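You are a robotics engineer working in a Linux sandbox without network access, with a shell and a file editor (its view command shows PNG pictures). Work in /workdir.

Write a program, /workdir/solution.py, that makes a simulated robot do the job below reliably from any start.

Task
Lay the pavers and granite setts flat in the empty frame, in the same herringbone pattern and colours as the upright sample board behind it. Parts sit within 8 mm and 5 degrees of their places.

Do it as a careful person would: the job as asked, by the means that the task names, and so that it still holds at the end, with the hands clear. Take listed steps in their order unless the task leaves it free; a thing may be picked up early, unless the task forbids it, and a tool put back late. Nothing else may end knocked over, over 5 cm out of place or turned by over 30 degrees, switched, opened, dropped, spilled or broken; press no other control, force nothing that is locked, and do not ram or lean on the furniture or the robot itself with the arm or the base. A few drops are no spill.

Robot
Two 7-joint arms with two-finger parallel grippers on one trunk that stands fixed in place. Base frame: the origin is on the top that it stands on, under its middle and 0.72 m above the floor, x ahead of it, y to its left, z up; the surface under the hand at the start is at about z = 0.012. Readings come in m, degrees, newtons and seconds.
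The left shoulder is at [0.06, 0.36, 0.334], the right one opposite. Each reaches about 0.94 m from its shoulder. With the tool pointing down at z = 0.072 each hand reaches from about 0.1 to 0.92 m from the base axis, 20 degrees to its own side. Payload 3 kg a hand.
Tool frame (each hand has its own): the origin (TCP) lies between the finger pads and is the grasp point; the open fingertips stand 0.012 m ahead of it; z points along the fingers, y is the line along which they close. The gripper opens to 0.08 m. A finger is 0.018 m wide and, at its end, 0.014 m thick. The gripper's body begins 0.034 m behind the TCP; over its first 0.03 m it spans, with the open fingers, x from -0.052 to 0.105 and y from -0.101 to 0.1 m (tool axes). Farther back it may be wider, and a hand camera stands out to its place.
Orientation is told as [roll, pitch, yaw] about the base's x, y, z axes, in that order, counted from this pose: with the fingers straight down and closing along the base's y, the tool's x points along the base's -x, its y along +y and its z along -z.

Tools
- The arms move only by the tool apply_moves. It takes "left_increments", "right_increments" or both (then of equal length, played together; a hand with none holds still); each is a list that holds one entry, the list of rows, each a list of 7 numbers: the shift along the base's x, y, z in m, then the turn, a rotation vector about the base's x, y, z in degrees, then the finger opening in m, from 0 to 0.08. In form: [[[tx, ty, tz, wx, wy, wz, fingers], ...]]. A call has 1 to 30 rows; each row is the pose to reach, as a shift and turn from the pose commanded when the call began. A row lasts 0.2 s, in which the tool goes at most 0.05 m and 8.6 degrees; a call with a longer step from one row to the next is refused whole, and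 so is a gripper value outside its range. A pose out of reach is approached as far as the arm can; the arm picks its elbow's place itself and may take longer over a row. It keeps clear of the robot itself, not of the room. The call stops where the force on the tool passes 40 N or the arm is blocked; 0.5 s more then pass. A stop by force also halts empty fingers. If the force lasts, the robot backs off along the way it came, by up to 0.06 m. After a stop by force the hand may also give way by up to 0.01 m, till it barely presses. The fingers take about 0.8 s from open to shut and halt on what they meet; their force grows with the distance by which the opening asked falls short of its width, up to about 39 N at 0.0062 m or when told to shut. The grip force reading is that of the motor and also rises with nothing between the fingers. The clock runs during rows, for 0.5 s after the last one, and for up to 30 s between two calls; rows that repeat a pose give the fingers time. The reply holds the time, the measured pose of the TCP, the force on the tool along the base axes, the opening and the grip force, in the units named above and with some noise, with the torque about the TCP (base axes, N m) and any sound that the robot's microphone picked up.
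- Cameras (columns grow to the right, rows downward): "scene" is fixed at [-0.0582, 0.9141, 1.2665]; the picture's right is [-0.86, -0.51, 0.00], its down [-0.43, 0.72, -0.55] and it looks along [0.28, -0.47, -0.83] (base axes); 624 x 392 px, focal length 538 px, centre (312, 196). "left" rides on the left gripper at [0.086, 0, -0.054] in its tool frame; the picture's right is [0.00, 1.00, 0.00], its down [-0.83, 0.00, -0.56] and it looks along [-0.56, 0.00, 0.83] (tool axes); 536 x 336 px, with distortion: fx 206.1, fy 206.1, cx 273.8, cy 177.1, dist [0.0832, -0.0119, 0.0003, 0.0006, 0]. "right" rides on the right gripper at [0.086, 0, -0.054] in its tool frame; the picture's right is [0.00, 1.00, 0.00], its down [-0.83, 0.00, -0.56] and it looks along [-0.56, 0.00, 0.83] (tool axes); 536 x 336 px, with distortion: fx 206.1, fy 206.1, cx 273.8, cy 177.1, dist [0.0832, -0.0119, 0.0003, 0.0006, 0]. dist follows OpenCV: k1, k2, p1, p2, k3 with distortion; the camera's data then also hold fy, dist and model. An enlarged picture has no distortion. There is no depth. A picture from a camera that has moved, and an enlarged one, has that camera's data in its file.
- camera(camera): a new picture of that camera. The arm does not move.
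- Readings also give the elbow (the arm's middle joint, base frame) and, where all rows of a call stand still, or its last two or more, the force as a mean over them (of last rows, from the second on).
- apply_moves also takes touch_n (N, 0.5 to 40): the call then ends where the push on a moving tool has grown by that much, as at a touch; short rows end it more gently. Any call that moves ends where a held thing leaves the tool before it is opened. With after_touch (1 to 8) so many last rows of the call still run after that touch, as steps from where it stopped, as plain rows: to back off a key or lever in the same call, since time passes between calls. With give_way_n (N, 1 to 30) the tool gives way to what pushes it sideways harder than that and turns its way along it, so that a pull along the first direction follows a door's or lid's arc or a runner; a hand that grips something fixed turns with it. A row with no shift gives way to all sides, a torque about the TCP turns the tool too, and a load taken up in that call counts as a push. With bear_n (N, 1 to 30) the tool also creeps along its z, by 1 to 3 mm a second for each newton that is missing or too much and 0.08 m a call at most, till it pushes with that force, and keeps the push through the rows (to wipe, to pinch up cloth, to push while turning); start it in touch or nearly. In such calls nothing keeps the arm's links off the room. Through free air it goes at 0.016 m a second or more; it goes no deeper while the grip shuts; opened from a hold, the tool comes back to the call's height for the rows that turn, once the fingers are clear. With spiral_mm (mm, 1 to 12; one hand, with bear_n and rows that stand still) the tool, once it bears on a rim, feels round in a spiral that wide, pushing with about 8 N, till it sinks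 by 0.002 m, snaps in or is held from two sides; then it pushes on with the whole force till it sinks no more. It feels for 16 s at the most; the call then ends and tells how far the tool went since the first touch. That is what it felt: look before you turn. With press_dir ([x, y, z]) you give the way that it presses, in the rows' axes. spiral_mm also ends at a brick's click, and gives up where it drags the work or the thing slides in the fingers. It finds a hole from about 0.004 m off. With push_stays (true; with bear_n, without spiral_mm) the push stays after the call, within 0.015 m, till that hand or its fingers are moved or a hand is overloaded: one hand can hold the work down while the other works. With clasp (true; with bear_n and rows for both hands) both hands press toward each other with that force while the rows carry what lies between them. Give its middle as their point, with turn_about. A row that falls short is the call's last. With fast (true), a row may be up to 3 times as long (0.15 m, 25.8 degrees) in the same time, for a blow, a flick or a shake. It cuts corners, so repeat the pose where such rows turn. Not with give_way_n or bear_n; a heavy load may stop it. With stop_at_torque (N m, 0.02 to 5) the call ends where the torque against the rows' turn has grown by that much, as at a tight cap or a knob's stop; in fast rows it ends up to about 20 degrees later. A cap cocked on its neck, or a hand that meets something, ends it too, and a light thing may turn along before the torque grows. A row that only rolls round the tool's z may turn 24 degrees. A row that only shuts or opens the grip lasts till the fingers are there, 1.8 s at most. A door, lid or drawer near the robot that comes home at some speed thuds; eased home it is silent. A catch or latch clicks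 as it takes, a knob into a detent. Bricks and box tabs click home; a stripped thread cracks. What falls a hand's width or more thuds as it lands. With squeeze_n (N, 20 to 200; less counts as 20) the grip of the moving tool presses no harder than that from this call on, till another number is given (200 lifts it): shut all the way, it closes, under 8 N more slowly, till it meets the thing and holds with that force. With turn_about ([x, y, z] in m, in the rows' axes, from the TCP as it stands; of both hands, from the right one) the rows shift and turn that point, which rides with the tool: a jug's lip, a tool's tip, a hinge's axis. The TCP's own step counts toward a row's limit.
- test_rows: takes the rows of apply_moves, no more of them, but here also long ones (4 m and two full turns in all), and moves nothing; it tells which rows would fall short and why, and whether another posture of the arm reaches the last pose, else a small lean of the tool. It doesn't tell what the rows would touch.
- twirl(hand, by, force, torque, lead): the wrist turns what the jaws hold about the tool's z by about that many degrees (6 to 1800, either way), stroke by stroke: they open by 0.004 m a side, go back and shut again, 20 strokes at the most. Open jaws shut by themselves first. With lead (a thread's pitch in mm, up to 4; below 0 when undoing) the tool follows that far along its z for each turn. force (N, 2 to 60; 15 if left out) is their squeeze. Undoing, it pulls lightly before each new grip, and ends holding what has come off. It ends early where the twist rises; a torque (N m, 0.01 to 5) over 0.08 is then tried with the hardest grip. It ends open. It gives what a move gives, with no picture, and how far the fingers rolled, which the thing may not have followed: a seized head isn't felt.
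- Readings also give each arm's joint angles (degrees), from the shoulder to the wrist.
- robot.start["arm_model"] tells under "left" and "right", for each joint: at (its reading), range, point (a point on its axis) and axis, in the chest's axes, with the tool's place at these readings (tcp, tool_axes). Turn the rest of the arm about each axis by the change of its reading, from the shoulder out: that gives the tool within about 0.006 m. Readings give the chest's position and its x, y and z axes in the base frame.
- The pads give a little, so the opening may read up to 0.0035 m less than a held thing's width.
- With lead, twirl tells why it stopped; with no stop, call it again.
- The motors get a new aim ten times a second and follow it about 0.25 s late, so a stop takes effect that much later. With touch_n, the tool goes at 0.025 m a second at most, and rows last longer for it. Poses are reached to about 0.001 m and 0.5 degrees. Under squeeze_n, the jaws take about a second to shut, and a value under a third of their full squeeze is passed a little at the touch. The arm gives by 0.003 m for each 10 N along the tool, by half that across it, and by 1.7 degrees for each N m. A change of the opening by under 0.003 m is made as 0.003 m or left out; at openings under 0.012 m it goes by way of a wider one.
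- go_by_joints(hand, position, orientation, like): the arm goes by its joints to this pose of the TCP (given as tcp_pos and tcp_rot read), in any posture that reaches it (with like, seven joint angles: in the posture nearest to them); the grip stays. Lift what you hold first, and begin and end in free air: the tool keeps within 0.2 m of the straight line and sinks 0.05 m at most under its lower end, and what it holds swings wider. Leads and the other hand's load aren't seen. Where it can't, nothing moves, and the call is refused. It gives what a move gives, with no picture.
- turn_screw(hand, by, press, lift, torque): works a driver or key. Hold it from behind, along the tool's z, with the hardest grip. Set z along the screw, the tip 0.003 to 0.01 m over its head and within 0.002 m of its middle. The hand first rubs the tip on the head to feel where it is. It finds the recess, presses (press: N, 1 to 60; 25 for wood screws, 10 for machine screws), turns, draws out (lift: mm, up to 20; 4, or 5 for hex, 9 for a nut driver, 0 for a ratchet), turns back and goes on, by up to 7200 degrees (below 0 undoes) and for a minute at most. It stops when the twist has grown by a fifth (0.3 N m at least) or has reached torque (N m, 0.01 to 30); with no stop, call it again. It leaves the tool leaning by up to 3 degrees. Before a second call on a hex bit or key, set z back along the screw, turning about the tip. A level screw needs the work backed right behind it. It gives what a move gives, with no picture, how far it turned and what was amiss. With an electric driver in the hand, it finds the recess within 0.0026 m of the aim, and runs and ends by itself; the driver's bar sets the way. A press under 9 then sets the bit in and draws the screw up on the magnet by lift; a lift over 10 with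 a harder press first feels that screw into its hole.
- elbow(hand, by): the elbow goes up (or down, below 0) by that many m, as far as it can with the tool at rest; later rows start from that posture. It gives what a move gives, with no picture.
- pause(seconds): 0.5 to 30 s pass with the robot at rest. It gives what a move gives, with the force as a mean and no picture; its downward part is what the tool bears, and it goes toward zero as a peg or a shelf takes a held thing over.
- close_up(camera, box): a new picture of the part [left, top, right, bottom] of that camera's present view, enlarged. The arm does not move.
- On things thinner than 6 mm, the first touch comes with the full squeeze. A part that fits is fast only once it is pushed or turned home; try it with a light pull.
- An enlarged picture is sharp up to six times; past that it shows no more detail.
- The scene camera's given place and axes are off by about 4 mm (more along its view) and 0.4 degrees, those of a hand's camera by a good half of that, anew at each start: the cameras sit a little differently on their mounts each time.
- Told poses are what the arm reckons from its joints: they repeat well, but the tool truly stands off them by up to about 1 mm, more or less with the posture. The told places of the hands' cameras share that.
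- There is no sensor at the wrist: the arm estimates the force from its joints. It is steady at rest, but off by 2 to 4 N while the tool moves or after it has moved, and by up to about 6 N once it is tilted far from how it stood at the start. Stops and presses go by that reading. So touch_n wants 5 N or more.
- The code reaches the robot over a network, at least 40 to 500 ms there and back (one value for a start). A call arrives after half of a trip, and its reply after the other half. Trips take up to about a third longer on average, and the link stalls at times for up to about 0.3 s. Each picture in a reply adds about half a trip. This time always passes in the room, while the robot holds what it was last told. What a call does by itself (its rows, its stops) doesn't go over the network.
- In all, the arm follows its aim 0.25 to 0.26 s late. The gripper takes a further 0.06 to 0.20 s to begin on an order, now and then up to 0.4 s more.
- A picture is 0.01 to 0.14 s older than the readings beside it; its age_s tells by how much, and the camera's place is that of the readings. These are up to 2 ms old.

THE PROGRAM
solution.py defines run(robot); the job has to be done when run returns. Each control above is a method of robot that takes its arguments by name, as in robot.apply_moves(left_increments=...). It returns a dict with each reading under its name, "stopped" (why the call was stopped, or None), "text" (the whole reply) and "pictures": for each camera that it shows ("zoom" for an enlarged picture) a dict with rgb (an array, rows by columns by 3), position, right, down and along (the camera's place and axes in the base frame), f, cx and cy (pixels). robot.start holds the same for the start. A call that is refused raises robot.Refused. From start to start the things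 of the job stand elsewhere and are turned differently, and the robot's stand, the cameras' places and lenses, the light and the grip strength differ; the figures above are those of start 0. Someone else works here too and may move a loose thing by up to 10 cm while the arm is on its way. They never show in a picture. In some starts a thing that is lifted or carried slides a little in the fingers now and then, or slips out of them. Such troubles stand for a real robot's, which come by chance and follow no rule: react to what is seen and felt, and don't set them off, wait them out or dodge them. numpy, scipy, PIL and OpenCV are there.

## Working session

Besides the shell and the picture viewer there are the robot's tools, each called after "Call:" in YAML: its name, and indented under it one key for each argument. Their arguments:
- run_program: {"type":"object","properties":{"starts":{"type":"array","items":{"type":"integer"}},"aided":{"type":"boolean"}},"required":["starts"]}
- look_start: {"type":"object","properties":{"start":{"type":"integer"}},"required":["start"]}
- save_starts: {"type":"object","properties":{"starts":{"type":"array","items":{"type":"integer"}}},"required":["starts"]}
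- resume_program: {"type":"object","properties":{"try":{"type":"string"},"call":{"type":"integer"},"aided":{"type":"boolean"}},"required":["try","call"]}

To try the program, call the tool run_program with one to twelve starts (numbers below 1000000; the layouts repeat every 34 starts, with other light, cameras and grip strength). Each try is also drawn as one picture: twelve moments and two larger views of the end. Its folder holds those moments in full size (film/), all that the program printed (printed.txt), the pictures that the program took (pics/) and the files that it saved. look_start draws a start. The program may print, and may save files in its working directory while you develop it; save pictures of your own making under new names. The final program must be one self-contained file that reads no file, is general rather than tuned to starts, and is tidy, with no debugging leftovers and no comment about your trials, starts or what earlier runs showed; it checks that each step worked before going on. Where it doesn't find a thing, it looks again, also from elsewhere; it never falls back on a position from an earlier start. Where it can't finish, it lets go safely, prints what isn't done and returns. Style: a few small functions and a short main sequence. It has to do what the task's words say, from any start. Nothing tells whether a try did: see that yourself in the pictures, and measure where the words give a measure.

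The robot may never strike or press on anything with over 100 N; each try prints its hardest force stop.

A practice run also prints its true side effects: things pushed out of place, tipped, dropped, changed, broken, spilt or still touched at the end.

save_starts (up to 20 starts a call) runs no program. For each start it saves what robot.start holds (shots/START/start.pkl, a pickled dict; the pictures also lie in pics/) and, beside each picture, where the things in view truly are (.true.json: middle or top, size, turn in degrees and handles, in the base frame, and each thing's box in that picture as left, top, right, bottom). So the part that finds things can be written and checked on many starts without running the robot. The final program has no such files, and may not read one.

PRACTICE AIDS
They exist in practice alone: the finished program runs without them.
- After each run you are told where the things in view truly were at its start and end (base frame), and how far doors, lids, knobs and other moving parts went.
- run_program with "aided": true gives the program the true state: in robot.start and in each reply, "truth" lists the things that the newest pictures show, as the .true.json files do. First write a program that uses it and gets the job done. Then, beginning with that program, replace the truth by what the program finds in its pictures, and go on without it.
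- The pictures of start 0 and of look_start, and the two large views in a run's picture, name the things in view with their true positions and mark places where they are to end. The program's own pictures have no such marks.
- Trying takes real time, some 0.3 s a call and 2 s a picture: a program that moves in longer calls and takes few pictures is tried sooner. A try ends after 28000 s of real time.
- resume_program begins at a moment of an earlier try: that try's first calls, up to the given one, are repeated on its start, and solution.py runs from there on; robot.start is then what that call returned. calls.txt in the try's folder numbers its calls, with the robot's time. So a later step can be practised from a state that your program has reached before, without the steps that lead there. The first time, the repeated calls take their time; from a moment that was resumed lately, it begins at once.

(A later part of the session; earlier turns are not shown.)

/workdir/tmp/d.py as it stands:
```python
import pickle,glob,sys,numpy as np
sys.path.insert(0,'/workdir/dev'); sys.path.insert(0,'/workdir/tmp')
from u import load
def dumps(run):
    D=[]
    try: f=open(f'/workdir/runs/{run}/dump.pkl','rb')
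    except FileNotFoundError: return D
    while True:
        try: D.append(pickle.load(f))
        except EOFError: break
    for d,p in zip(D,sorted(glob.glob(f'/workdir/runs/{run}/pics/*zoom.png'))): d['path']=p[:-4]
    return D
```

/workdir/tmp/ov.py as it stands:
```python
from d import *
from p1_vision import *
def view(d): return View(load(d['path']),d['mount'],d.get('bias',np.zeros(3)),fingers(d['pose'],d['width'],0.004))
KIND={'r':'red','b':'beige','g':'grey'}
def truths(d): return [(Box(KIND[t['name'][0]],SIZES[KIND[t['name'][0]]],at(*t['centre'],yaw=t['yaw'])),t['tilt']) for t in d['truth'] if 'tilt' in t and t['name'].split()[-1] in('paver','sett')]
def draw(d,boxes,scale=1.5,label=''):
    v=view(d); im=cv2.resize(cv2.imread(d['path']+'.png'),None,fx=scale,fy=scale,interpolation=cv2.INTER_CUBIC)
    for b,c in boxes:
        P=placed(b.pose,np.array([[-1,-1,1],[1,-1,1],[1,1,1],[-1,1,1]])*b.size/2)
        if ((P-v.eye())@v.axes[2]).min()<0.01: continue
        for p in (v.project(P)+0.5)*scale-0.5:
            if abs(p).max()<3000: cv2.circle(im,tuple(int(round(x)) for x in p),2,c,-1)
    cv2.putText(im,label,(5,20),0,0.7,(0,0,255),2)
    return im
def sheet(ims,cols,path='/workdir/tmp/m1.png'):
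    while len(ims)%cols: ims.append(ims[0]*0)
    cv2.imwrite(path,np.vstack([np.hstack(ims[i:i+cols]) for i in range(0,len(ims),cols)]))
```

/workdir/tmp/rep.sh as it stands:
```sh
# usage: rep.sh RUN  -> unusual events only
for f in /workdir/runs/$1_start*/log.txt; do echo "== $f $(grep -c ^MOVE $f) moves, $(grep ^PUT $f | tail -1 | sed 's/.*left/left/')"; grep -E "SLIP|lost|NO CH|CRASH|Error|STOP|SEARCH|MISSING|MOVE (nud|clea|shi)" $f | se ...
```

Call:
run_program:
  starts: [15,13,14,16,17,18,19,4]
  aided: true

```text
start 15: the program ran to its end; ended at 680 s after 501 calls; force stops 0; side effects: none; picture: runs/014_start15/film.png
truly, at the start (base frame, m): granite sett middle [0.259, 0.193, 0.015], turned -103.0 degrees; beige paver middle [0.561, -0.329, 0.015], turned 17.0 degrees; beige paver middle [0.596, -0.107, 0.015], turned -8.0 degrees; granite sett middle [0.252, 0.1, 0.015], turned -96.0 degrees; red paver middle [0.473, 0.504, 0.015], turned 0.0 degrees; red paver middle [0.654, 0.573, 0.015], turned -5.0 degrees; red paver middle [0.329, 0.46, 0.015], turned -9.0 degrees; red paver middle [0.45, -0.093, 0.015], turned 30.0 degrees; granite sett middle [0.179, 0.248, 0.015], turned 49.0 degrees; beige paver middle [0.46, 0.586, 0.015], turned 17.0 degrees; beige paver middle [0.632, 0.393, 0.015], turned -24.0 degrees; beige paver middle [0.567, -0.234, 0.015], turned 14.0 degrees; granite sett middle [0.265, 0.026, 0.015], turned -93.0 degrees; granite sett middle [0.224, 0.352, 0.015], turned 140.0 degrees; red paver middle [0.417, -0.329, 0.015], turned 19.0 degrees; red paver middle [0.339, -0.198, 0.015], turned 13.0 degrees
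truly, at the end (base frame, m): granite sett middle [0.503, -0.003, 0.027], turned -90.0 degrees; beige paver middle [0.427, 0.305, 0.027], turned 0.0 degrees; beige paver middle [0.478, 0.048, 0.027], turned 0.0 degrees; granite sett middle [0.503, 0.203, 0.027], turned -180.0 degrees; red paver middle [0.402, 0.022, 0.027], turned -90.0 degrees; red paver middle [0.453, 0.176, 0.027], turned -90.0 degrees; red paver middle [0.347, 0.074, 0.027], turned -90.0 degrees; red paver middle [0.348, 0.28, 0.027], turned 90.0 degrees; granite sett middle [0.452, -0.003, 0.027], turned -90.0 degrees; beige paver middle [0.374, 0.151, 0.027], turned -1.0 degrees; beige paver middle [0.427, 0.099, 0.027], turned -1.0 degrees; beige paver middle [0.477, 0.254, 0.027], turned 0.0 degrees; granite sett middle [0.349, 0.202, 0.027], turned -90.0 degrees; granite sett middle [0.349, -0.004, 0.027], turned -176.0 degrees; red paver middle [0.504, 0.124, 0.027], turned 90.0 degrees; red paver middle [0.4, 0.228, 0.027], turned 90.0 degrees
left: 0

start 13: the program ran to its end; ended at 740 s after 442 calls; force stops 0; side effects: none; picture: runs/014_start13/film.png
truly, at the start (base frame, m): granite sett middle [0.255, 0.09, 0.015], turned -86.0 degrees; beige paver middle [0.541, -0.409, 0.015], turned -32.0 degrees; beige paver middle [0.6, -0.189, 0.015], turned -55.0 degrees; granite sett middle [0.257, 0.014, 0.015], turned -84.0 degrees; red paver middle [0.391, 0.405, 0.015], turned -3.0 degrees; red paver middle [0.658, 0.473, 0.015], turned 24.0 degrees; red paver middle [0.435, 0.314, 0.015], turned 3.0 degrees; red paver middle [0.386, -0.217, 0.015], turned 2.0 degrees; granite sett middle [0.193, 0.169, 0.015], turned -107.0 degrees; beige paver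 middle [0.337, 0.507, 0.015], turned -2.0 degrees; beige paver middle [0.602, 0.289, 0.015], turned -133.0 degrees; beige paver middle [0.593, -0.306, 0.015], turned -3.0 degrees; granite sett middle [0.18, -0.023, 0.015], turned -74.0 degrees; granite sett middle [0.316, 0.273, 0.015], turned -81.0 degrees; red paver middle [0.412, -0.382, 0.015], turned -10.0 degrees; red paver middle [0.384, -0.297, 0.015], turned 0.0 degrees
truly, at the end (base frame, m): granite sett middle [0.451, -0.105, 0.027], turned 180.0 degrees; beige paver middle [0.426, 0.205, 0.027], turned 180.0 degrees; beige paver middle [0.477, -0.051, 0.027], turned 180.0 degrees; granite sett middle [0.348, -0.105, 0.027], turned -89.0 degrees; red paver middle [0.402, 0.129, 0.027], turned -90.0 degrees; red paver middle [0.503, 0.026, 0.027], turned -90.0 degrees; red paver middle [0.453, 0.077, 0.027], turned -90.0 degrees; red paver middle [0.348, 0.179, 0.027], turned 90.0 degrees; granite sett middle [0.503, 0.205, 0.027], turned -179.0 degrees; beige paver middle [0.376, 0.052, 0.027], turned -1.0 degrees; beige paver middle [0.427, -0.001, 0.027], turned 180.0 degrees; beige paver middle [0.478, 0.155, 0.027], turned 0.0 degrees; granite sett middle [0.351, 0.103, 0.027], turned -90.0 degrees; granite sett middle [0.502, -0.103, 0.027], turned -180.0 degrees; red paver middle [0.349, -0.026, 0.027], turned 91.0 degrees; red paver middle [0.4, -0.078, 0.027], turned 90.0 degrees
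left: 0

start 14: the program ran to its end; ended at 757 s after 437 calls; force stops 0; side effects: none; picture: runs/014_start14/film.png
truly, at the start (base frame, m): granite sett middle [0.248, 0.091, 0.015], turned -90.0 degrees; beige paver middle [0.566, -0.418, 0.015], turned -101.0 degrees; beige paver middle [0.585, -0.218, 0.015], turned 17.0 degrees; granite sett middle [0.257, 0.01, 0.015], turned -61.0 degrees; red paver middle [0.414, 0.41, 0.015], turned 3.0 degrees; red paver middle [0.643, 0.473, 0.015], turned -15.0 degrees; red paver middle [0.398, 0.327, 0.015], turned 15.0 degrees; red paver middle [0.348, -0.197, 0.015], turned -31.0 degrees; granite sett middle [0.214, 0.161, 0.015], turned -81.0 degrees; beige paver middle [0.404, 0.514, 0.015], turned -131.0 degrees; beige paver middle [0.643, 0.303, 0.015], turned 174.0 degrees; beige paver middle [0.546, -0.312, 0.015], turned -4.0 degrees; granite sett middle [0.273, -0.075, 0.015], turned -164.0 degrees; granite sett middle [0.295, 0.292, 0.015], turned -101.0 degrees; red paver middle [0.418, -0.385, 0.015], turned 9.0 degrees; red paver middle [0.396, -0.289, 0.015], turned -1.0 degrees
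truly, at the end (base frame, m): granite sett middle [0.35, 0.101, 0.027], turned 178.0 degrees; beige paver middle [0.426, 0.205, 0.027], turned 180.0 degrees; beige paver middle [0.426, 0.0, 0.027], turned 0.0 degrees; granite sett middle [0.452, -0.103, 0.027], turned -90.0 degrees; red paver middle [0.401, -0.079, 0.027], turned -89.0 degrees; red paver middle [0.504, 0.025, 0.027], turned -90.0 degrees; red paver middle [0.349, -0.026, 0.027], turned -90.0 degrees; red paver middle [0.401, 0.127, 0.027], turned -89.0 degrees; granite sett middle [0.504, 0.103, 0.027], turned 180.0 degrees; beige paver middle [0.377, 0.051, 0.027], turned 0.0 degrees; beige paver middle [0.478, -0.052, 0.027], turned -180.0 degrees; beige paver middle [0.477, 0.154, 0.027], turned 0.0 degrees; granite sett middle [0.35, -0.105, 0.027], turned 180.0 degrees; granite sett middle [0.504, -0.105, 0.027], turned -90.0 degrees; red paver middle [0.454, 0.077, 0.027], turned 90.0 degrees; red paver middle [0.35, 0.18, 0.027], turned 90.0 degrees
left: 0

start 16: the program ran to its end; ended at 668 s after 417 calls; force stops 0; side effects: none; picture: runs/014_start16/film.png
truly, at the start (base frame, m): granite sett middle [0.247, 0.086, 0.015], turned -98.0 degrees; beige paver middle [0.575, -0.392, 0.015], turned -13.0 degrees; beige paver middle [0.564, -0.186, 0.015], turned -104.0 degrees; granite sett middle [0.243, 0.007, 0.015], turned -79.0 degrees; red paver middle [0.48, 0.403, 0.015], turned -12.0 degrees; red paver middle [0.673, 0.397, 0.015], turned -35.0 degrees; red paver middle [0.402, 0.309, 0.015], turned -5.0 degrees; red paver middle [0.411, -0.211, 0.015], turned 15.0 degrees; granite sett middle [0.171, 0.1, 0.015], turned -87.0 degrees; beige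 paver middle [0.431, 0.521, 0.015], turned 13.0 degrees; beige paver middle [0.604, 0.279, 0.015], turned 8.0 degrees; beige paver middle [0.571, -0.288, 0.015], turned 2.0 degrees; granite sett middle [0.237, -0.073, 0.015], turned -95.0 degrees; granite sett middle [0.257, 0.185, 0.015], turned 20.0 degrees; red paver middle [0.363, -0.39, 0.015], turned -176.0 degrees; red paver middle [0.415, -0.297, 0.015], turned -7.0 degrees
truly, at the end (base frame, m): granite sett middle [0.452, -0.104, 0.027], turned -179.0 degrees; beige paver middle [0.375, 0.05, 0.027], turned 0.0 degrees; beige paver middle [0.426, 0.205, 0.027], turned -180.0 degrees; granite sett middle [0.347, -0.103, 0.027], turned -91.0 degrees; red paver middle [0.504, 0.024, 0.027], turned -90.0 degrees; red paver middle [0.452, 0.076, 0.027], turned -89.0 degrees; red paver middle [0.349, -0.026, 0.027], turned -90.0 degrees; red paver middle [0.348, 0.179, 0.027], turned 91.0 degrees; granite sett middle [0.503, 0.101, 0.027], turned -90.0 degrees; beige paver middle [0.428, -0.002, 0.027], turned 1.0 degrees; beige paver middle [0.477, -0.052, 0.027], turned 180.0 degrees; beige paver middle [0.477, 0.153, 0.027], turned 0.0 degrees; granite sett middle [0.502, 0.206, 0.027], turned -1.0 degrees; granite sett middle [0.348, 0.101, 0.027], turned 1.0 degrees; red paver middle [0.401, 0.128, 0.027], turned -89.0 degrees; red paver middle [0.401, -0.079, 0.027], turned 90.0 degrees
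left: 0

start 17: the program ran to its end; ended at 791 s after 539 calls; force stops 0; side effects: none; picture: runs/014_start17/film.png
truly, at the start (base frame, m): granite sett middle [0.223, 0.156, 0.015], turned -80.0 degrees; beige paver middle [0.593, -0.33, 0.015], turned -11.0 degrees; beige paver middle [0.564, -0.145, 0.015], turned -5.0 degrees; granite sett middle [0.203, 0.06, 0.015], turned -121.0 degrees; red paver middle [0.386, 0.457, 0.015], turned -11.0 degrees; red paver middle [0.545, 0.559, 0.015], turned 0.0 degrees; red paver middle [0.384, 0.35, 0.015], turned 11.0 degrees; red paver middle [0.407, -0.174, 0.015], turned 14.0 degrees; granite sett middle [0.216, 0.238, 0.015], turned 77.0 degrees; beige paver middle [0.387, 0.566, 0.015], turned 17.0 degrees; beige paver middle [0.636, 0.379, 0.015], turned 28.0 degrees; beige paver middle [0.54, -0.237, 0.015], turned -24.0 degrees; granite sett middle [0.183, -0.029, 0.015], turned 108.0 degrees; granite sett middle [0.134, 0.21, 0.015], turned -119.0 degrees; red paver middle [0.412, -0.358, 0.015], turned 30.0 degrees; red paver middle [0.409, -0.262, 0.015], turned 1.0 degrees
truly, at the end (base frame, m): granite sett middle [0.349, 0.152, 0.027], turned -180.0 degrees; beige paver middle [0.427, 0.255, 0.027], turned 0.0 degrees; beige paver middle [0.375, 0.102, 0.027], turned 0.0 degrees; granite sett middle [0.502, 0.153, 0.027], turned -180.0 degrees; red paver middle [0.401, 0.178, 0.027], turned -90.0 degrees; red paver middle [0.504, 0.075, 0.027], turned -90.0 degrees; red paver middle [0.349, 0.024, 0.027], turned -90.0 degrees; red paver middle [0.349, 0.23, 0.027], turned 90.0 degrees; granite sett middle [0.452, -0.054, 0.027], turned -88.0 degrees; beige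 paver middle [0.426, 0.05, 0.027], turned 0.0 degrees; beige paver middle [0.477, -0.001, 0.027], turned 0.0 degrees; beige paver middle [0.478, 0.205, 0.027], turned 0.0 degrees; granite sett middle [0.504, -0.052, 0.027], turned -179.0 degrees; granite sett middle [0.347, -0.052, 0.027], turned -180.0 degrees; red paver middle [0.452, 0.127, 0.027], turned 90.0 degrees; red paver middle [0.401, -0.027, 0.027], turned 90.0 degrees
left: 0

start 18: the program ran to its end; ended at 697 s after 432 calls; force stops 1, the hardest at 40 N; side effects: none; picture: runs/014_start18/film.png
truly, at the start (base frame, m): granite sett middle [0.242, 0.141, 0.015], turned -98.0 degrees; beige paver middle [0.546, -0.337, 0.015], turned 15.0 degrees; beige paver middle [0.602, -0.145, 0.015], turned -39.0 degrees; granite sett middle [0.261, 0.065, 0.015], turned -87.0 degrees; red paver middle [0.403, 0.46, 0.015], turned 5.0 degrees; red paver middle [0.573, 0.5, 0.015], turned -92.0 degrees; red paver middle [0.378, 0.374, 0.015], turned -18.0 degrees; red paver middle [0.352, -0.143, 0.015], turned 0.0 degrees; granite sett middle [0.266, 0.225, 0.015], turned -102.0 degrees; beige paver middle [0.311, 0.575, 0.015], turned -122.0 degrees; beige paver middle [0.578, 0.288, 0.015], turned -88.0 degrees; beige paver middle [0.522, -0.249, 0.015], turned 10.0 degrees; granite sett middle [0.184, 0.036, 0.015], turned -68.0 degrees; granite sett middle [0.178, 0.217, 0.015], turned -95.0 degrees; red paver middle [0.362, -0.335, 0.015], turned 7.0 degrees; red paver middle [0.33, -0.237, 0.015], turned 7.0 degrees
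truly, at the end (base frame, m): granite sett middle [0.502, -0.053, 0.027], turned -179.0 degrees; beige paver middle [0.478, 0.203, 0.027], turned 0.0 degrees; beige paver middle [0.477, -0.002, 0.027], turned 180.0 degrees; granite sett middle [0.452, -0.054, 0.027], turned -90.0 degrees; red paver middle [0.401, 0.178, 0.027], turned -91.0 degrees; red paver middle [0.504, 0.075, 0.027], turned -90.0 degrees; red paver middle [0.35, 0.229, 0.027], turned -90.0 degrees; red paver middle [0.349, 0.025, 0.027], turned -90.0 degrees; granite sett middle [0.347, -0.057, 0.027], turned -90.0 degrees; beige paver middle [0.428, 0.257, 0.027], turned 0.0 degrees; beige paver middle [0.427, 0.049, 0.027], turned 1.0 degrees; beige paver middle [0.375, 0.101, 0.027], turned 0.0 degrees; granite sett middle [0.503, 0.151, 0.027], turned -91.0 degrees; granite sett middle [0.349, 0.153, 0.027], turned -90.0 degrees; red paver middle [0.453, 0.126, 0.027], turned 89.0 degrees; red paver middle [0.4, -0.029, 0.027], turned -90.0 degrees
left: 0

start 19: the program ran to its end; ended at 924 s after 637 calls; force stops 3, the hardest at 72 N; side effects: none; picture: runs/014_start19/film.png
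truly, at the start (base frame, m): granite sett middle [0.238, -0.004, 0.015], turned -75.0 degrees; beige paver middle [0.573, -0.526, 0.015], turned 1.0 degrees; beige paver middle [0.561, -0.326, 0.015], turned 11.0 degrees; granite sett middle [0.275, -0.085, 0.015], turned -71.0 degrees; red paver middle [0.404, 0.309, 0.015], turned 2.0 degrees; red paver middle [0.662, 0.402, 0.015], turned 155.0 degrees; red paver middle [0.377, 0.228, 0.015], turned 8.0 degrees; red paver middle [0.366, -0.306, 0.015], turned 1.0 degrees; granite sett middle [0.258, 0.107, 0.015], turned -5.0 degrees; beige paver middle [0.476, 0.412, 0.015], turned -11.0 degrees; beige paver middle [0.614, 0.209, 0.015], turned 16.0 degrees; beige paver middle [0.55, -0.445, 0.015], turned -7.0 degrees; granite sett middle [0.274, -0.166, 0.015], turned -64.0 degrees; granite sett middle [0.153, 0.12, 0.015], turned 71.0 degrees; red paver middle [0.287, -0.457, 0.015], turned 32.0 degrees; red paver middle [0.424, -0.441, 0.015], turned 5.0 degrees
truly, at the end (base frame, m): granite sett middle [0.504, -0.201, 0.027], turned 0.0 degrees; beige paver middle [0.427, -0.1, 0.027], turned 0.0 degrees; beige paver middle [0.422, 0.102, 0.027], turned 0.0 degrees; granite sett middle [0.453, -0.205, 0.027], turned -91.0 degrees; red paver middle [0.346, 0.076, 0.027], turned -90.0 degrees; red paver middle [0.504, -0.075, 0.027], turned 90.0 degrees; red paver middle [0.401, 0.026, 0.027], turned 90.0 degrees; red paver middle [0.349, -0.127, 0.027], turned 91.0 degrees; granite sett middle [0.501, 0.003, 0.027], turned 0.0 degrees; beige paver middle [0.478, 0.053, 0.027], turned 0.0 degrees; beige paver middle [0.478, -0.151, 0.027], turned 0.0 degrees; beige paver middle [0.375, -0.05,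 0.027], turned 0.0 degrees; granite sett middle [0.352, -0.206, 0.027], turned -90.0 degrees; granite sett middle [0.498, 0.107, 0.027], turned 0.0 degrees; red paver middle [0.402, -0.178, 0.027], turned 91.0 degrees; red paver middle [0.451, -0.024, 0.027], turned 90.0 degrees
left: 0

start 4: the program ran to its end; ended at 609 s after 404 calls; force stops 1, the hardest at 40 N; side effects: none; picture: runs/014_start4/film.png
truly, at the start (base frame, m): granite sett middle [0.237, 0.194, 0.015], turned -94.0 degrees; beige paver middle [0.575, -0.31, 0.015], turned 22.0 degrees; beige paver middle [0.56, -0.106, 0.015], turned 19.0 degrees; granite sett middle [0.262, 0.11, 0.015], turned -95.0 degrees; red paver middle [0.416, 0.503, 0.015], turned 12.0 degrees; red paver middle [0.553, 0.541, 0.015], turned 133.0 degrees; red paver middle [0.369, 0.407, 0.015], turned 4.0 degrees; red paver middle [0.419, -0.105, 0.015], turned -28.0 degrees; granite sett middle [0.232, 0.28, 0.015], turned -85.0 degrees; beige paver middle [0.366, 0.604, 0.015], turned -10.0 degrees; beige paver middle [0.529, 0.409, 0.015], turned -4.0 degrees; beige paver middle [0.555, -0.211, 0.015], turned -6.0 degrees; granite sett middle [0.255, 0.034, 0.015], turned -93.0 degrees; granite sett middle [0.274, 0.383, 0.015], turned -93.0 degrees; red paver middle [0.378, -0.33, 0.015], turned 22.0 degrees; red paver middle [0.365, -0.208, 0.015], turned -13.0 degrees
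truly, at the end (base frame, m): granite sett middle [0.503, 0.304, 0.027], turned -180.0 degrees; beige paver middle [0.427, 0.304, 0.027], turned 0.0 degrees; beige paver middle [0.427, 0.1, 0.027], turned 0.0 degrees; granite sett middle [0.452, -0.004, 0.027], turned -90.0 degrees; red paver middle [0.4, 0.022, 0.027], turned -91.0 degrees; red paver middle [0.504, 0.125, 0.027], turned 90.0 degrees; red paver middle [0.35, 0.073, 0.027], turned -90.0 degrees; red paver middle [0.452, 0.176, 0.027], turned -90.0 degrees; granite sett middle [0.35, 0.202, 0.027], turned 179.0 degrees; beige paver middle [0.376, 0.151, 0.027], turned 0.0 degrees; beige paver middle [0.477, 0.048, 0.027], turned 0.0 degrees; beige paver middle [0.478, 0.254, 0.027], turned 0.0 degrees; granite sett middle [0.503, -0.002, 0.027], turned 180.0 degrees; granite sett middle [0.349, -0.003, 0.027], turned 179.0 degrees; red paver middle [0.35, 0.279, 0.027], turned 91.0 degrees; red paver middle [0.401, 0.227, 0.027], turned -90.0 degrees
left: 0
```

```bash
cd /workdir && bash tmp/rep.sh 014 200 40
```

```text
== /workdir/runs/014_start13/log.txt 21 moves, left 0
  left to [0.2497 -0.1592 0.0915 0 0 18.46] 0 w 0.0173 [3.5, 1.3, 0.4] STOP 3  the held thing left the tool; the commanded pose is now the  230.5
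SLIPPED [0.2496 -0.1589 0.091 0 -0.4 18.2]
  left to [0.2466 -0.163 0.0915 0 0 23.37] 0 w 0.0346 [1.2, 0.7, 0.0] STOP 3  the held thing left the tool; the commanded pose is now the  248.2
SLIPPED [0.2465 -0.1625 0.092 0 -0.2 23.2]
MOVE shifts
  left to [0.602 0.2889 0.0365 0 0 -88.19] 0.014 w 0.014 [2.3, 0.2, 0.6] STOP 12   changed by as much as was asked; the  483.9
MOVE shifts
  right to [0.5997 -0.1895 0.0365 0 0 80.16] 0.014 w 0.0144 [-1.5, 0.2, 0.9] STOP 13   changed by as much as was asked; the 540.5
== /workdir/runs/014_start14/log.txt 21 moves, left 0
  lost beige [0.5674 -0.2022 0.0152 0 0.2 21.99] 0.18 
  lost beige [0.7423 -0.2259 0.015 0 0 91.08] 0.11 
MISSING [] []
MOVE shifts
  left to [0.6436 0.3024 0.0367 0 -15 -95.85] 0.014 w 0.0141 [1.7, 0.2, 1.3] STOP 11   changed by as much as was asked; the  525.4
  lost beige [0.6427 0.3408 0.015 0 0 -14.78] 0.52 TRUE [0.7 0.8 0.  0.2] t0
== /workdir/runs/014_start15/log.txt 20 moves, left 0
== /workdir/runs/014_start16/log.txt 19 moves, left 0
MOVE nudges
  left to [0.498 0.1002 0.0485 0 0 -81.96] 0.014 w 0.0143 [0.0, 0.7, -0.4] STOP 12   changed by as much as was asked; the  234.9
  left to [0.6725 0.3981 0.0255 0 0 -35.34] 0.064 w 0.0638 [2.2, -0.8, 0.0] STOP 6   changed by as much as was asked; the c 278.8
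  lost red [0.6787 0.4114 0.015 0 0 -50.87] 0.11 
== /workdir/runs/014_start17/log.txt 21 moves, left 0
  lost grey [0.1341 0.2114 0.015 0 0 -29.38] 0.52 TRUE [ 0.1  1.4  0.  -0.4] t0
  SEARCH grey [0.2155 0.2382 0.0155 -1.535 1.061 -13.66] 0.74 TRUE [-0.5  0.2  0.5 -0.7] t0
MISSING [] [('granite sett', [0.134, 0.21, 0.015], -119.0, 0)]
MOVE shifts
  lost grey [0.2154 0.2379 0.0155 -1.535 1.061 -12.54] 0.81 TRUE [-0.6 -0.1  0.5  0.5] t0
== /workdir/runs/014_start18/log.txt 20 moves, left 0
MOVE shifts
  left to [0.5772 0.2884 0.0365 0 0 -42.79] 0.014 w 0.014 [0.4, 0.1, 1.6] STOP 13   changed by as much as was asked; the  425.5
  left to [0.5373 0.3458 0.0422 0 -0.1 -42.95] 0.014 w 0.014 [0.9, -0.6, 0.1] STOP 17   passed its limit at 40 N (the reading 429.5
  lost beige [0.5259 0.3473 0.015 0 0 103.6] 0.19 
MOVE shifts
  right to [0.601 -0.1446 0.0365 0 0 50.68] 0.014 w 0.014 [-0.8, 0.9, 1.4] STOP 13   changed by as much as was asked; the 478.0
MOVE nudges
  right to [0.5013 -0.0551 0.0485 0 0 3.693] 0.014 w 0.014 [-0.1, -1.0, 0.9] STOP 11   changed by as much as was asked; the 553.8
== /workdir/runs/014_start19/log.txt 34 moves, left 0
MOVE nudges
  right to [0.5013 -0.0833 0.0485 0 0 89] 0.014 w 0.0136 [1.8, 1.1, -0.9] STOP 12   changed by as much as was asked; the 282.4
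MOVE nudges
  right to [0.5023 -0.0921 0.0485 0 0 135.4] 0.014 w 0.0139 [0.0, -0.3, -1.0] STOP 12   changed by as much as was asked; the 295.5
MOVE shifts
  left to [0.4289 0.112 0.0485 0 0 -90.89] 0.014 w 0.0138 [-1.4, 1.8, 2.6] STOP 12   changed by as much as was asked; the  391.2
MOVE nudges
  left to [0.5004 0.1073 0.0485 0 0 0.226] 0.014 w 0.0147 [-0.8, 2.2, 2.4] STOP 12   changed by as much as was asked; the  407.1
MOVE shifts
  left to [0.615 0.2145 0.0365 0 0 -73.33] 0.014 w 0.0143 [-0.3, 1.0, 0.4] STOP 12   changed by as much as was asked; the  516.4
MOVE nudges
  right to [0.5023 -0.0763 0.0485 0 0 -44.93] 0.014 w 0.0141 [0.0, -0.6, 3.3] STOP 13   changed by as much as was asked; the 565.8
  right to [0.5161 -0.0684 0.0543 -0.1 -0.2 -45.24] 0.014 w 0.0141 [2.0, -0.7, 0.6] STOP 7   passed its limit at 40 N (the reading 567.7
MOVE nudges
  left to [0.4688 -0.1526 0.0485 0 0 -42.09] 0.014 w 0.014 [1.1, 0.3, 2.1] STOP 13   changed by as much as was asked; the  586.4
MOVE nudges
  left to [0.5026 -0.0706 0.0485 0 0 -45.05] 0.014 w 0.0143 [0.7, 2.1, 2.2] STOP 13   changed by as much as was asked; the  598.9
MOVE nudges
  right to [0.4948 -0.2074 0.0485 0 0 44.95] 0.014 w 0.0138 [0.1, -2.0, 1.0] STOP 11   changed by as much as was asked; the 646.1
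MOVE nudges
  right to [0.4955 -0.2015 0.0485 0 0 0.9166] 0.014 w 0.0136 [1.0, -3.7, -0.9] STOP 12   changed by as much as was asked; the 659.4
MOVE nudges
  right to [0.4971 -0.2017 0.0485 0 0 45.52] 0.014 w 0.0146 [0.5, -0.2, 0.9] STOP 11   changed by as much as was asked; the 672.6
MOVE nudges
  left to [0.5025 0.0079 0.0485 0 0 -44.78] 0.014 w 0.0135 [-1.2, 2.1, 2.8] STOP 12   changed by as much as was asked; the  692.0
MOVE nudges
  left to [0.5088 0.1119 0.0485 0 0 -134.8] 0.014 w 0.0142 [-0.7, 0.9, 2.3] STOP 13   changed by as much as was asked; the  706.7
MOVE nudges
  right to [0.4979 -0.2024 0.0485 0 0 0.168] 0.014 w 0.0138 [1.0, -1.2, -1.1] STOP 12   changed by as much as was asked; the 727.9
  right to [0.5025 -0.196 0.0542 0.1 0.2 0.0587] 0.014 w 0.0138 [3.0, -1.6, -1.4] STOP 7   passed its limit at 40 N (the reading 729.8
MOVE shifts
  right to [0.5025 0.001 0.0485 0 0 44.75] 0.014 w 0.0138 [1.1, -1.1, -0.4] STOP 13   changed by as much as was asked; the 788.2
MOVE nudges
  right to [0.5026 -0.2013 0.0485 0 0 0.133] 0.014 w 0.0141 [1.8, -1.2, -0.2] STOP 12   changed by as much as was asked; the 908.5
  right to [0.5097 -0.2027 0.0541 0.2 0.1 -0.2713] 0.014 w 0.0141 [1.3, -1.5, 0.3] STOP 7   passed its limit at 72 N (the reading 910.4
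== /workdir/runs/014_start4/log.txt 17 moves, left 0
  left to [0.3999 0.2265 0.0556 0.06 0.275 -90.12] 0.0579 w 0.0499 [-2.2, 0.3, 7.7] STOP 1   passed its limit at 40 N (the readings 291.1
```

View /workdir/runs/014_start19/film.png

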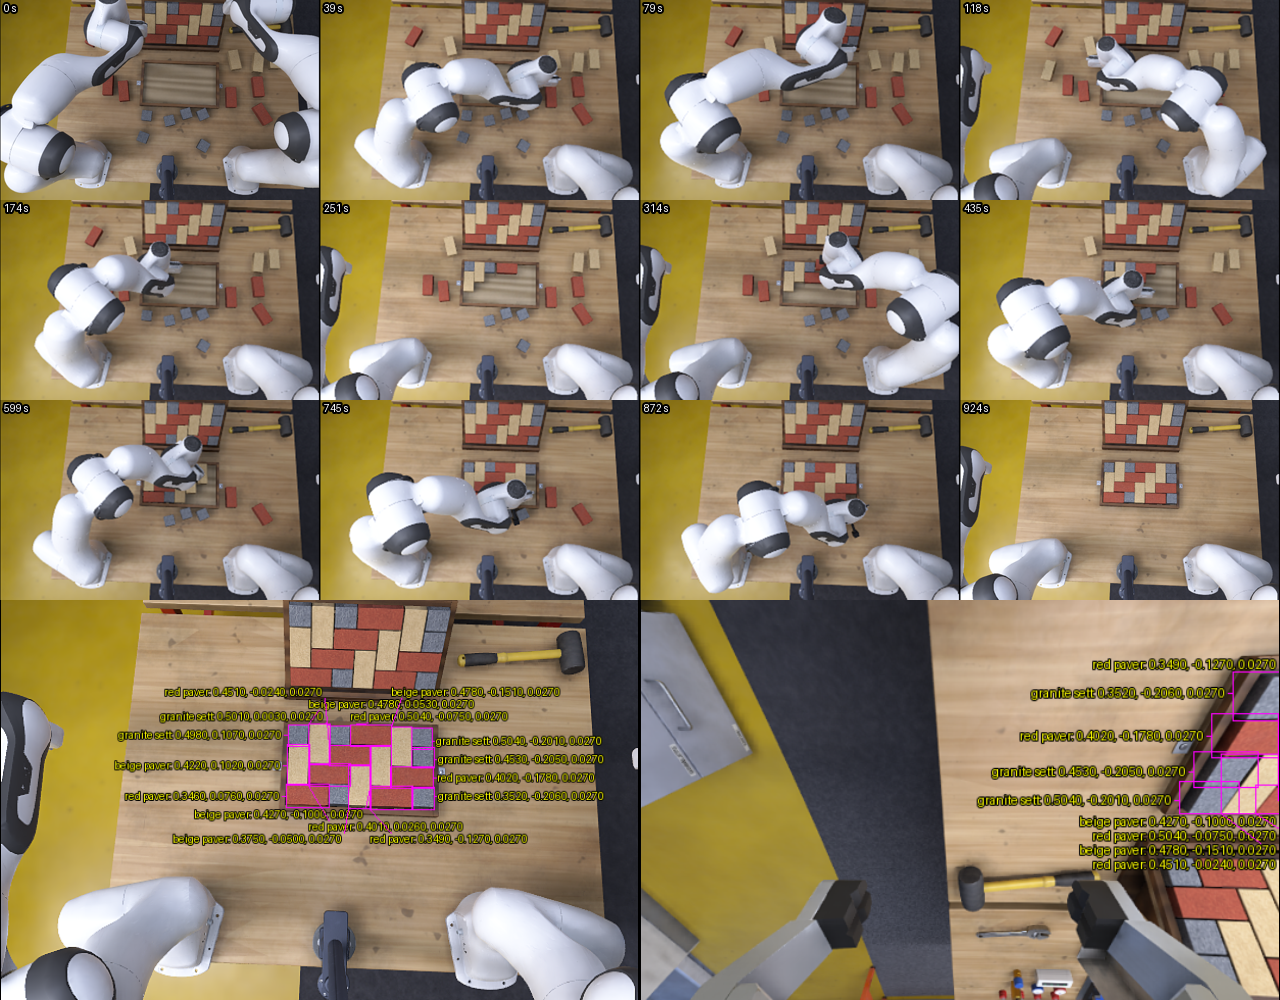

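```bash
cd /workdir && grep -E "^frame|calibrated|^board|CHOOSE|^PUT|held|MOVE (nud|shi|cle)" runs/014_start19/log.txt | cut -c1-190 | sed 's/grip \[.*\] 0.0[0-9]* / /' | head -130
```

```text
frame [0.4223 -0.0492 0.0031 0 0 -0.0557] 1.0
calibrated right [0.4245 -0.0502 0 0 0 -0.0026] [-1.197 1.553 2.997 0.1883 -0.1228 -0.1486] 1.0
board [0.256 -0 0.137 -0 -55 0] [0.898 0.9592 0.9592 0.9592 0.9592 0.9796] [0 0 0]
calibrated left [0.4239 -0.0518 0 0 0 -0.1049] [-3.005 -1.672 2.484 -0.7532 2.366 1.132] 0.8733333333333333
CHOOSE grips right grey [0.1486 0.1249 0.015 0 0 -18.51]  0.0 to [0.5012 0.1044 0.027 0 0 -90]
  held 0.52 [0.253 0 -0.3406 0 0.3654 0] TRUE [-1.   0.2 -0.7  0. ] t0
PUT grey [-0.489 0.9525 0 0 0 0.0816] True left 16
CHOOSE grips right beige [0.5597 -0.3262 0.015 0 0 11.82]  0.0 to [0.4254 0.1044 0.027 0 0 -0.0026]
  held 0.51 [-0.2089 0 -0.2054 -0 0.0651 -0] TRUE [-1.9 -0.3 -0.   0.1] t0
PUT beige [-0.3614 -0.2797 0 0 0 0.3288] True left 15
CHOOSE grips left beige [0.4721 0.4161 0.015 0 0 -10.89]  0.0 to [0.4751 0.0531 0.027 0 0 -0.0026]
  held 0.57 [0.3437 0 -0.2018 0 -0.3181 0] TRUE [-3.3  2.2  0.2 -0.1] t0
PUT beige [-1.206 1.52 0 0 0 1.137] True left 14
CHOOSE grips right grey [0.2575 0.1064 0.015 0 0 -4.922]  0.0 to [0.5011 0.0017 0.027 0 0 -0.0026]
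  held 0.88 [0.0175 -0 0.1137 -0 0.182 0] TRUE [-0.7  0.4  0.2 -0.3] t0
PUT grey [-0.495 2.006 0 0 0 -0.0164] True left 13
CHOOSE grips left red [0.6607 0.4062 0.015 0 0 -25.27]  0.0 to [0.5011 -0.0754 0.027 0 0 -90]
  held 0.54 [-1.253 -0 -0.0583 0 0.0629 -0] TRUE [ 1.2  7.8  0.5 -0.3] t0
PUT red [0.7964 1.835 0 0 0 -0.2507] True left 12
CHOOSE grips right red [0.4248 -0.4405 0.015 0 0 4.83]  0.0 to [0.4509 -0.024 0.027 0 0 90]
  held 0.48 [0.3987 0 0.0542 -0 0.0606 -0] TRUE [-0.5 -1.1 -1.   0.1] t0
PUT red [-0.6418 1.073 0 0 0 1.279] True left 12
CHOOSE presses right red [0.5013 -0.0835 0.027 0 0 -91.23]  0.0 to [0.5016 -0.0915 0.027 0 0 -90]
MOVE nudges
PUT red [0.5131 -0.1517 0 0 0 0.6438] True left 12
CHOOSE presses right red [0.5014 -0.0921 0.027 0 0 -89.36]  0.0 to [0.5017 -0.1087 0.027 0 0 -90]
MOVE nudges
PUT red [2.396 0.8576 0 0 0 -0.5951] True left 12
CHOOSE grips right red [0.5025 -0.1111 0.027 0 0 -90.6]  3.42 to [0.5011 -0.0754 0.027 0 0 -90]
  held 0.79 [-0.2315 0 0.1483 -0 -0.1211 0] TRUE [ 0.  -0.7  0.2 -0.1] t0
PUT red [0.1175 -0.9209 0 0 0 -0.291] True left 11
CHOOSE grips right red [0.3757 0.2273 0.015 0 0 8.184]  1.0 to [0.3997 0.0274 0.027 0 0 90]
  held 0.44 [0.0627 0 -0.1519 0 -0.0559 0] TRUE [-0.4 -1.5  0.4  0.8] t0
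PUT red [0.1407 1.216 0 0 0 -0.405] True left 10
CHOOSE grips left red [0.4012 0.3107 0.015 0 0 2.006]  0.0 to [0.3486 0.0784 0.027 0 0 -90]
  held 0.35 [-1.342 0 0.6612 0 0.1932 0] TRUE [0.8 7.5 0.1 0. ] t0
PUT red [-0.1182 1.454 0 0 0 0.203] True left 12
CHOOSE presses left beige [0.4303 0.1127 0.027 0 0 -0.4623]  0.0 to [0.4303 0.0927 0.027 0 0 -0.4623]
MOVE shifts
PUT beige [-1.222 13.07 0 0 0 1.14] True left 10
CHOOSE presses left grey [0.5073 0.1119 0.027 0 0 -89.61]  0.0 to [0.4998 0.118 0.027 0 0 -90]
MOVE nudges
PUT grey [8.448 1.355 0 0 0 0.1305] True left 9
CHOOSE grips left grey [0.1191 -0.1696 0.015 0 0 -29]  0.0 to [0.3485 0.0017 0.027 0 0 90]
  held 0.65 [-0.2081 -0 0.4646 0 -0.2498 -0] 
PUT grey [1.415 0.0373 0 0 0 -1.099] True left 8
CHOOSE grips right beige [0.5489 -0.4446 0.015 0 0 -6.459]  1.0 to [0.3741 -0.0497 0.027 0 0 -0.0026]
  held 0.37 [-0.0194 -0 -0.0759 0 -0.0155 0] TRUE [-1.8  0.3 -0.9 -0. ] t0
PUT beige [0.4098 -1.403 0 0 0 -0.2515] True left 7
CHOOSE grips right beige [0.5712 -0.5251 0.015 0 0 1.819]  0.0 to [0.4253 -0.1011 0.027 0 0 -0.0026]
  held 0.7 [0.3809 -0 -0.4794 -0 -0.7596 -0] TRUE [-0.9 -0.1 -0.2  0.1] t0
PUT beige [-0.281 -2.624 0 0 0 1.924] True left 6
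CHOOSE presses left beige [0.6124 0.2107 0.015 0 0 16.6]  0.0 to [0.6124 0.2307 0.015 0 0 16.6]
MOVE shifts
PUT beige [1.122 0.5527 0 0 0 0.1807] True left 6
CHOOSE grips left beige [0.6133 0.2315 0.015 0 0 16.78]  5.72 to [0.4751 -0.1525 0.027 0 0 -0.0026]
  held 0.55 [-0.0387 0 0.2767 0 0.9648 0] TRUE [ 4.7  1.7 -0.3  0. ] t0
PUT beige [-1.225 -4.101 0 0 0 3.292] True left 6
CHOOSE presses right red [0.5078 -0.0728 0.027 0 0 -90.02]  0.0 to [0.5145 -0.0702 0.027 0 0 -90]
MOVE nudges
PUT red [5.47 -11.87 0 0 0 -0.1956] True left 6
CHOOSE presses left beige [0.4695 -0.157 0.027 0 0 3.226]  0.0 to [0.4751 -0.1525 0.027 0 0 -0.0026]
MOVE nudges
PUT beige [0.0821 -0.7475 0 0 0 1.002] True left 6
CHOOSE presses left red [0.5032 -0.0693 0.027 0 0 -89.86]  0.0 to [0.5053 -0.0632 0.027 0 0 -90]
MOVE nudges
PUT red [5.708 -2.509 0 0 0 0.5903] True left 7
CHOOSE grips left grey [0.2362 -0.0034 0.015 0 0 14.59]  0.0 to [0.5011 -0.2039 0.027 0 0 90]
  held 0.66 [-0.6016 -0 0.1909 -0 -0.0857 0] TRUE [-2.8  1.2  0.1 -0. ] t0
PUT grey [-0.2579 8.337 0 0 0 -0.3374] True left 7
CHOOSE presses right grey [0.4928 -0.2042 0.027 0 0 89.66]  0.0 to [0.4925 -0.1959 0.027 0 0 90]
MOVE nudges
PUT grey [-5.697 -2.938 0 0 0 0.9264] True left 7
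CHOOSE presses right grey [0.4955 -0.2016 0.027 0 0 90.92]  0.0 to [0.4979 -0.1959 0.027 0 0 90]
MOVE nudges
PUT grey [-5.119 1.061 0 0 0 0.8896] True left 6
CHOOSE presses right grey [0.4968 -0.201 0.027 0 0 90.89]  0.0 to [0.4997 -0.1967 0.027 0 0 90]
MOVE nudges
PUT grey [-4.182 1.771 0 0 0 1.362] True left 6
CHOOSE presses left grey [0.5026 0.0081 0.027 0 0 0.2593]  0.0 to [0.5011 0.0017 0.027 0 0 -0.0026]
MOVE nudges
PUT grey [1.734 4.204 0 0 0 0.1372] True left 6
CHOOSE presses left grey [0.5028 0.1141 0.027 0 0 -90.04]  0.0 to [0.4931 0.1158 0.027 0 0 -90]
MOVE nudges
PUT grey [3.976 10.07 0 0 0 0.1606] True left 9
CHOOSE presses right grey [0.498 -0.2009 0.027 0 0 91.36]  0.0 to [0.501 -0.1977 0.027 0 0 90]
MOVE nudges
PUT grey [-3.751 1.931 0 0 0 0.7967] True left 8
CHOOSE grips left grey [0.2776 -0.0804 0.015 0 0 18.33]  1.0 to [0.4509 -0.2039 0.027 0 0 -0.0026]
  held 0.75 [-0.9151 -0 0.2769 0 0.3843 -0] TRUE [-4.   1.6  0.3  0.2] t0
PUT grey [-1.692 1.67 0 0 0 -1.391] True left 10
CHOOSE presses right grey [0.5088 0.0061 0.027 0 0 0.1989]  0.0 to [0.4888 0.0061 0.027 0 0 0.1989]
MOVE shifts
PUT grey [9.906 -6.485 0 0 0 4.256] True left 7
CHOOSE grips right red [0.2867 -0.4576 0.015 0 0 31.91]  0.92 to [0.3997 -0.1782 0.027 0 0 90]
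  held 0.51 [-0.4102 0 0.4321 -0 0.2039 0] TRUE [ 0.4 -2.4  0.9  0.1] t0
PUT red [-0.4294 0.1068 0 0 0 1.797] True left 2
CHOOSE grips right red [0.3653 -0.306 0.015 0 0 1.591]  1.0 to [0.3485 -0.1268 0.027 0 0 90]
  held 0.53 [0.1938 0 0.2096 0 -0.0131 -0] TRUE [-0.3 -0.8  0.  -0.2] t0
PUT red [-1.542 0.4217 0 0 0 0.1238] True left 1
CHOOSE grips left grey [0.2743 -0.1665 0.015 0 0 25.7]  0.92 to [0.3485 -0.2039 0.027 0 0 -0.0026]
  held 0.78 [0.0001 -0 0.1349 0 -0.2035 0] TRUE [-2.6  1.6 -0.1  0. ] t0
PUT grey [0.6669 0.8736 0 0 0 -0.1924] True left 0
CHOOSE presses right grey [0.5037 -0.2002 0.027 0 0 90.28]  0.0 to [0.5075 -0.2028 0.027 0 0 90]
MOVE nudges
PUT grey [1.516 4.577 0 0 0 0.0958] True left 0
```

```bash
cd /workdir && grep -h -E "calibrated" runs/014_*/log.txt runs/013_*/log.txt runs/011_*/log.txt| cut -c1-150; cat > tmp/c1.py <<'E'
from ov import *
D=dumps('014_start19')
for i,d in enumerate(D[:14]): print(i,d['hand'],d['by'],d['pose'].round(3))
ims=[]
for d in D:
    if d['by']=='calibrate' and d['hand']=='left':
        ims.append(cv2.resize(cv2.imread(d['path']+'.png'),None,fx=1.2,fy=1.2))
sheet(ims,2)
E
cd tmp && python3 c1.py
```

```text
calibrated right [0.4248 0.0498 0 0 0 0.0301] [1.339 3.583 1.596 -7.484 2.037 -0.0986] 1.0
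calibrated left [0.4256 0.0506 0 0 0 0.0011] [0.3689 2.345 1.608 1.519 3.377 -1.692] 0.9941520467836257
calibrated right [0.4258 0.0503 0 0 0 0.2133] [0.9055 0.7572 -1.964 -0.7559 1.904 1.006] 1.0
calibrated left [0.425 0.0495 0 0 0 -0.0613] [1.369 0.1001 1.376 -2.431 1.26 -0.516] 0.9942196531791907
calibrated right [0.4244 0.1501 0 0 0 0.0009] [0.4511 -0.8708 5.154 -1.176 -4.415 -1.049] 1.0
calibrated left [0.4256 0.1504 0 0 0 -0.0175] [-0.0867 0.9783 -3 0.6613 1.363 3.703] 0.9938650306748467
calibrated right [0.4255 0.0502 0 0 0 0.0923] [0.3658 0.0311 -0.5304 -0.0476 0.2883 -0.5255] 1.0
calibrated left [0.426 0.0492 0 0 0 -0.027] [-0.8719 0.8992 1.28 -1.513 0.1704 -0.5195] 0.9824561403508771
calibrated right [0.4252 0.1011 0 0 0 0.0065] [1.302 1.623 -0.3745 1.05 0.5693 0.8052] 1.0
calibrated left [0.4259 0.0992 0 0 0 -0.0589] [-1.495 2.77 2.52 1.332 3.224 -4.431] 0.9881656804733728
calibrated right [0.4244 0.099 0 0 0 -0.0861] [-2.686 0.9904 -0.0266 1 -0.5985 -0.5659] 1.0
calibrated left [0.4257 0.1012 0 0 0 -0.0622] [-0.8608 0.0599 -4.45 -1.296 -0.9399 -0.7578] 0.9863013698630136
calibrated right [0.4245 -0.0502 0 0 0 -0.0026] [-1.197 1.553 2.997 0.1883 -0.1228 -0.1486] 1.0
calibrated left [0.4239 -0.0518 0 0 0 -0.1049] [-3.005 -1.672 2.484 -0.7532 2.366 1.132] 0.8733333333333333
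calibrated right [0.4245 0.1493 0 0 0 -0.0785] [-0.877 -0.4845 1.041 -3.191 -0.4514 -5.863] 1.0
calibrated left [0.4265 0.1498 0 0 0 0.1267] [-2.482 -0.0243 2.427 -1.851 -2.284 -2.534] 0.9941176470588236
calibrated right [0.4252 0.0488 0 0 0 0.0127] [-1.142 0.7663 -3.453 -1.355 1.206 -0.0801] 1.0
calibrated left [0.4238 0.0496 0 0 0 0.0475] [1.041 1.412 -0.8114 -2.599 -1.01 0.3731] 0.9881656804733728
calibrated right [0.4246 0.0499 0 0 0 -0.0091] [-0.9084 1.651 -0.2496 2.62 1.639 0.1445] 1.0
calibrated left [0.4249 0.0505 0 0 0 -0.026] [1.129 -0.2513 -3.138 -4.915 2.2 0.0285] 1.0
calibrated right [0.4252 -0.0006 0 0 0 -0.049] [1.18 0.9442 -0.7708 1.151 -2.971 -5.321] 1.0
calibrated left [0.4254 0.0002 0 0 0 0.0647] [-1.301 -0.5299 1.633 -3.542 0.1722 1.297] 0.9940828402366864
calibrated right [0.4242 0.0501 0 0 0 -0.1792] [-0.3604 2.601 3.004 2.426 2.226 1.1] 1.0
calibrated left [0.426 0.0505 0 0 0 0.128] [-0.1881 0.8922 -7.912 -0.8919 -2.285 -7.107] 0.9937106918238994
calibrated right [0.4252 0.0486 0 0 0 0.043] [-1.037 0.7447 -3.365 -1.431 1.683 0.3128] 1.0
calibrated left [0.4239 0.0495 0 0 0 0.1355] [1.16 1.273 -1.11 -1.939 -0.7797 2.143] 1.0
calibrated right [0.4247 0.0498 0 0 0 0.0079] [-0.7865 2.166 -0.1988 1.24 1.743 0.5693] 1.0
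calibrated left [0.4249 0.0507 0 0 0 0.0599] [0.7952 -0.4996 -3.426 -4.239 0.2176 1.437] 1.0
calibrated right [0.4249 -0.0011 0 0 0 0.2054] [1.504 0.5445 -1.132 0.843 -2.422 -1.128] 1.0
calibrated left [0.4251 0.0001 0 0 0 -0.0337] [-1.333 -1.123 1.341 -2.88 0.5219 -0.1818] 1.0
calibrated right [0.4249 0.0502 0 0 0 -0.149] [-0.8703 0.6659 -2.02 0.5324 -0.429 -1.339] 1.0
calibrated left [0.4253 0.0494 0 0 0 0.0103] [-1.001 0.6733 1.471 0.8801 1.505 0.5165] 1.0
0 right find_frame [ 4.20e-01  1.00e-03  3.30e-01 -3.00e-01  1.52e+01 -2.00e-01]
1 right calibrate [ 0.383 -0.049  0.2    0.     0.2    0.2  ]
2 right calibrate [ 0.403  0.091  0.11  -0.1    0.3    0.2  ]
3 right calibrate [ 0.402 -0.189  0.11   0.     0.3    0.3  ]
4 right calibrate [ 0.422 -0.109  0.13  -0.1    0.1   90.   ]
5 right calibrate [ 4.22e-01  2.10e-02  1.80e-01 -1.00e-01 -1.00e-01 -4.49e+01]
6 right set_up [  0.475  -0.05    0.32   -0.3   -31.8     0.2  ]
7 left calibrate [ 0.384 -0.051  0.2    0.3    0.1    0.1  ]
8 left calibrate [ 0.405 -0.191  0.109  0.2    0.1    0.1  ]
9 left calibrate [ 0.404  0.09   0.11  -0.2   -0.1    0.   ]
10 left calibrate [ 4.25e-01  1.00e-02  1.30e-01 -1.00e-01  3.00e-01 -9.00e+01]
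11 left calibrate [ 0.425 -0.12   0.179  0.3    0.    45.1  ]
12 right survey [ 0.455 -0.05   0.27   0.     9.8   -0.1  ]
13 right survey [ 0.405 -0.131  0.271  0.4   35.1    0.1  ]
```

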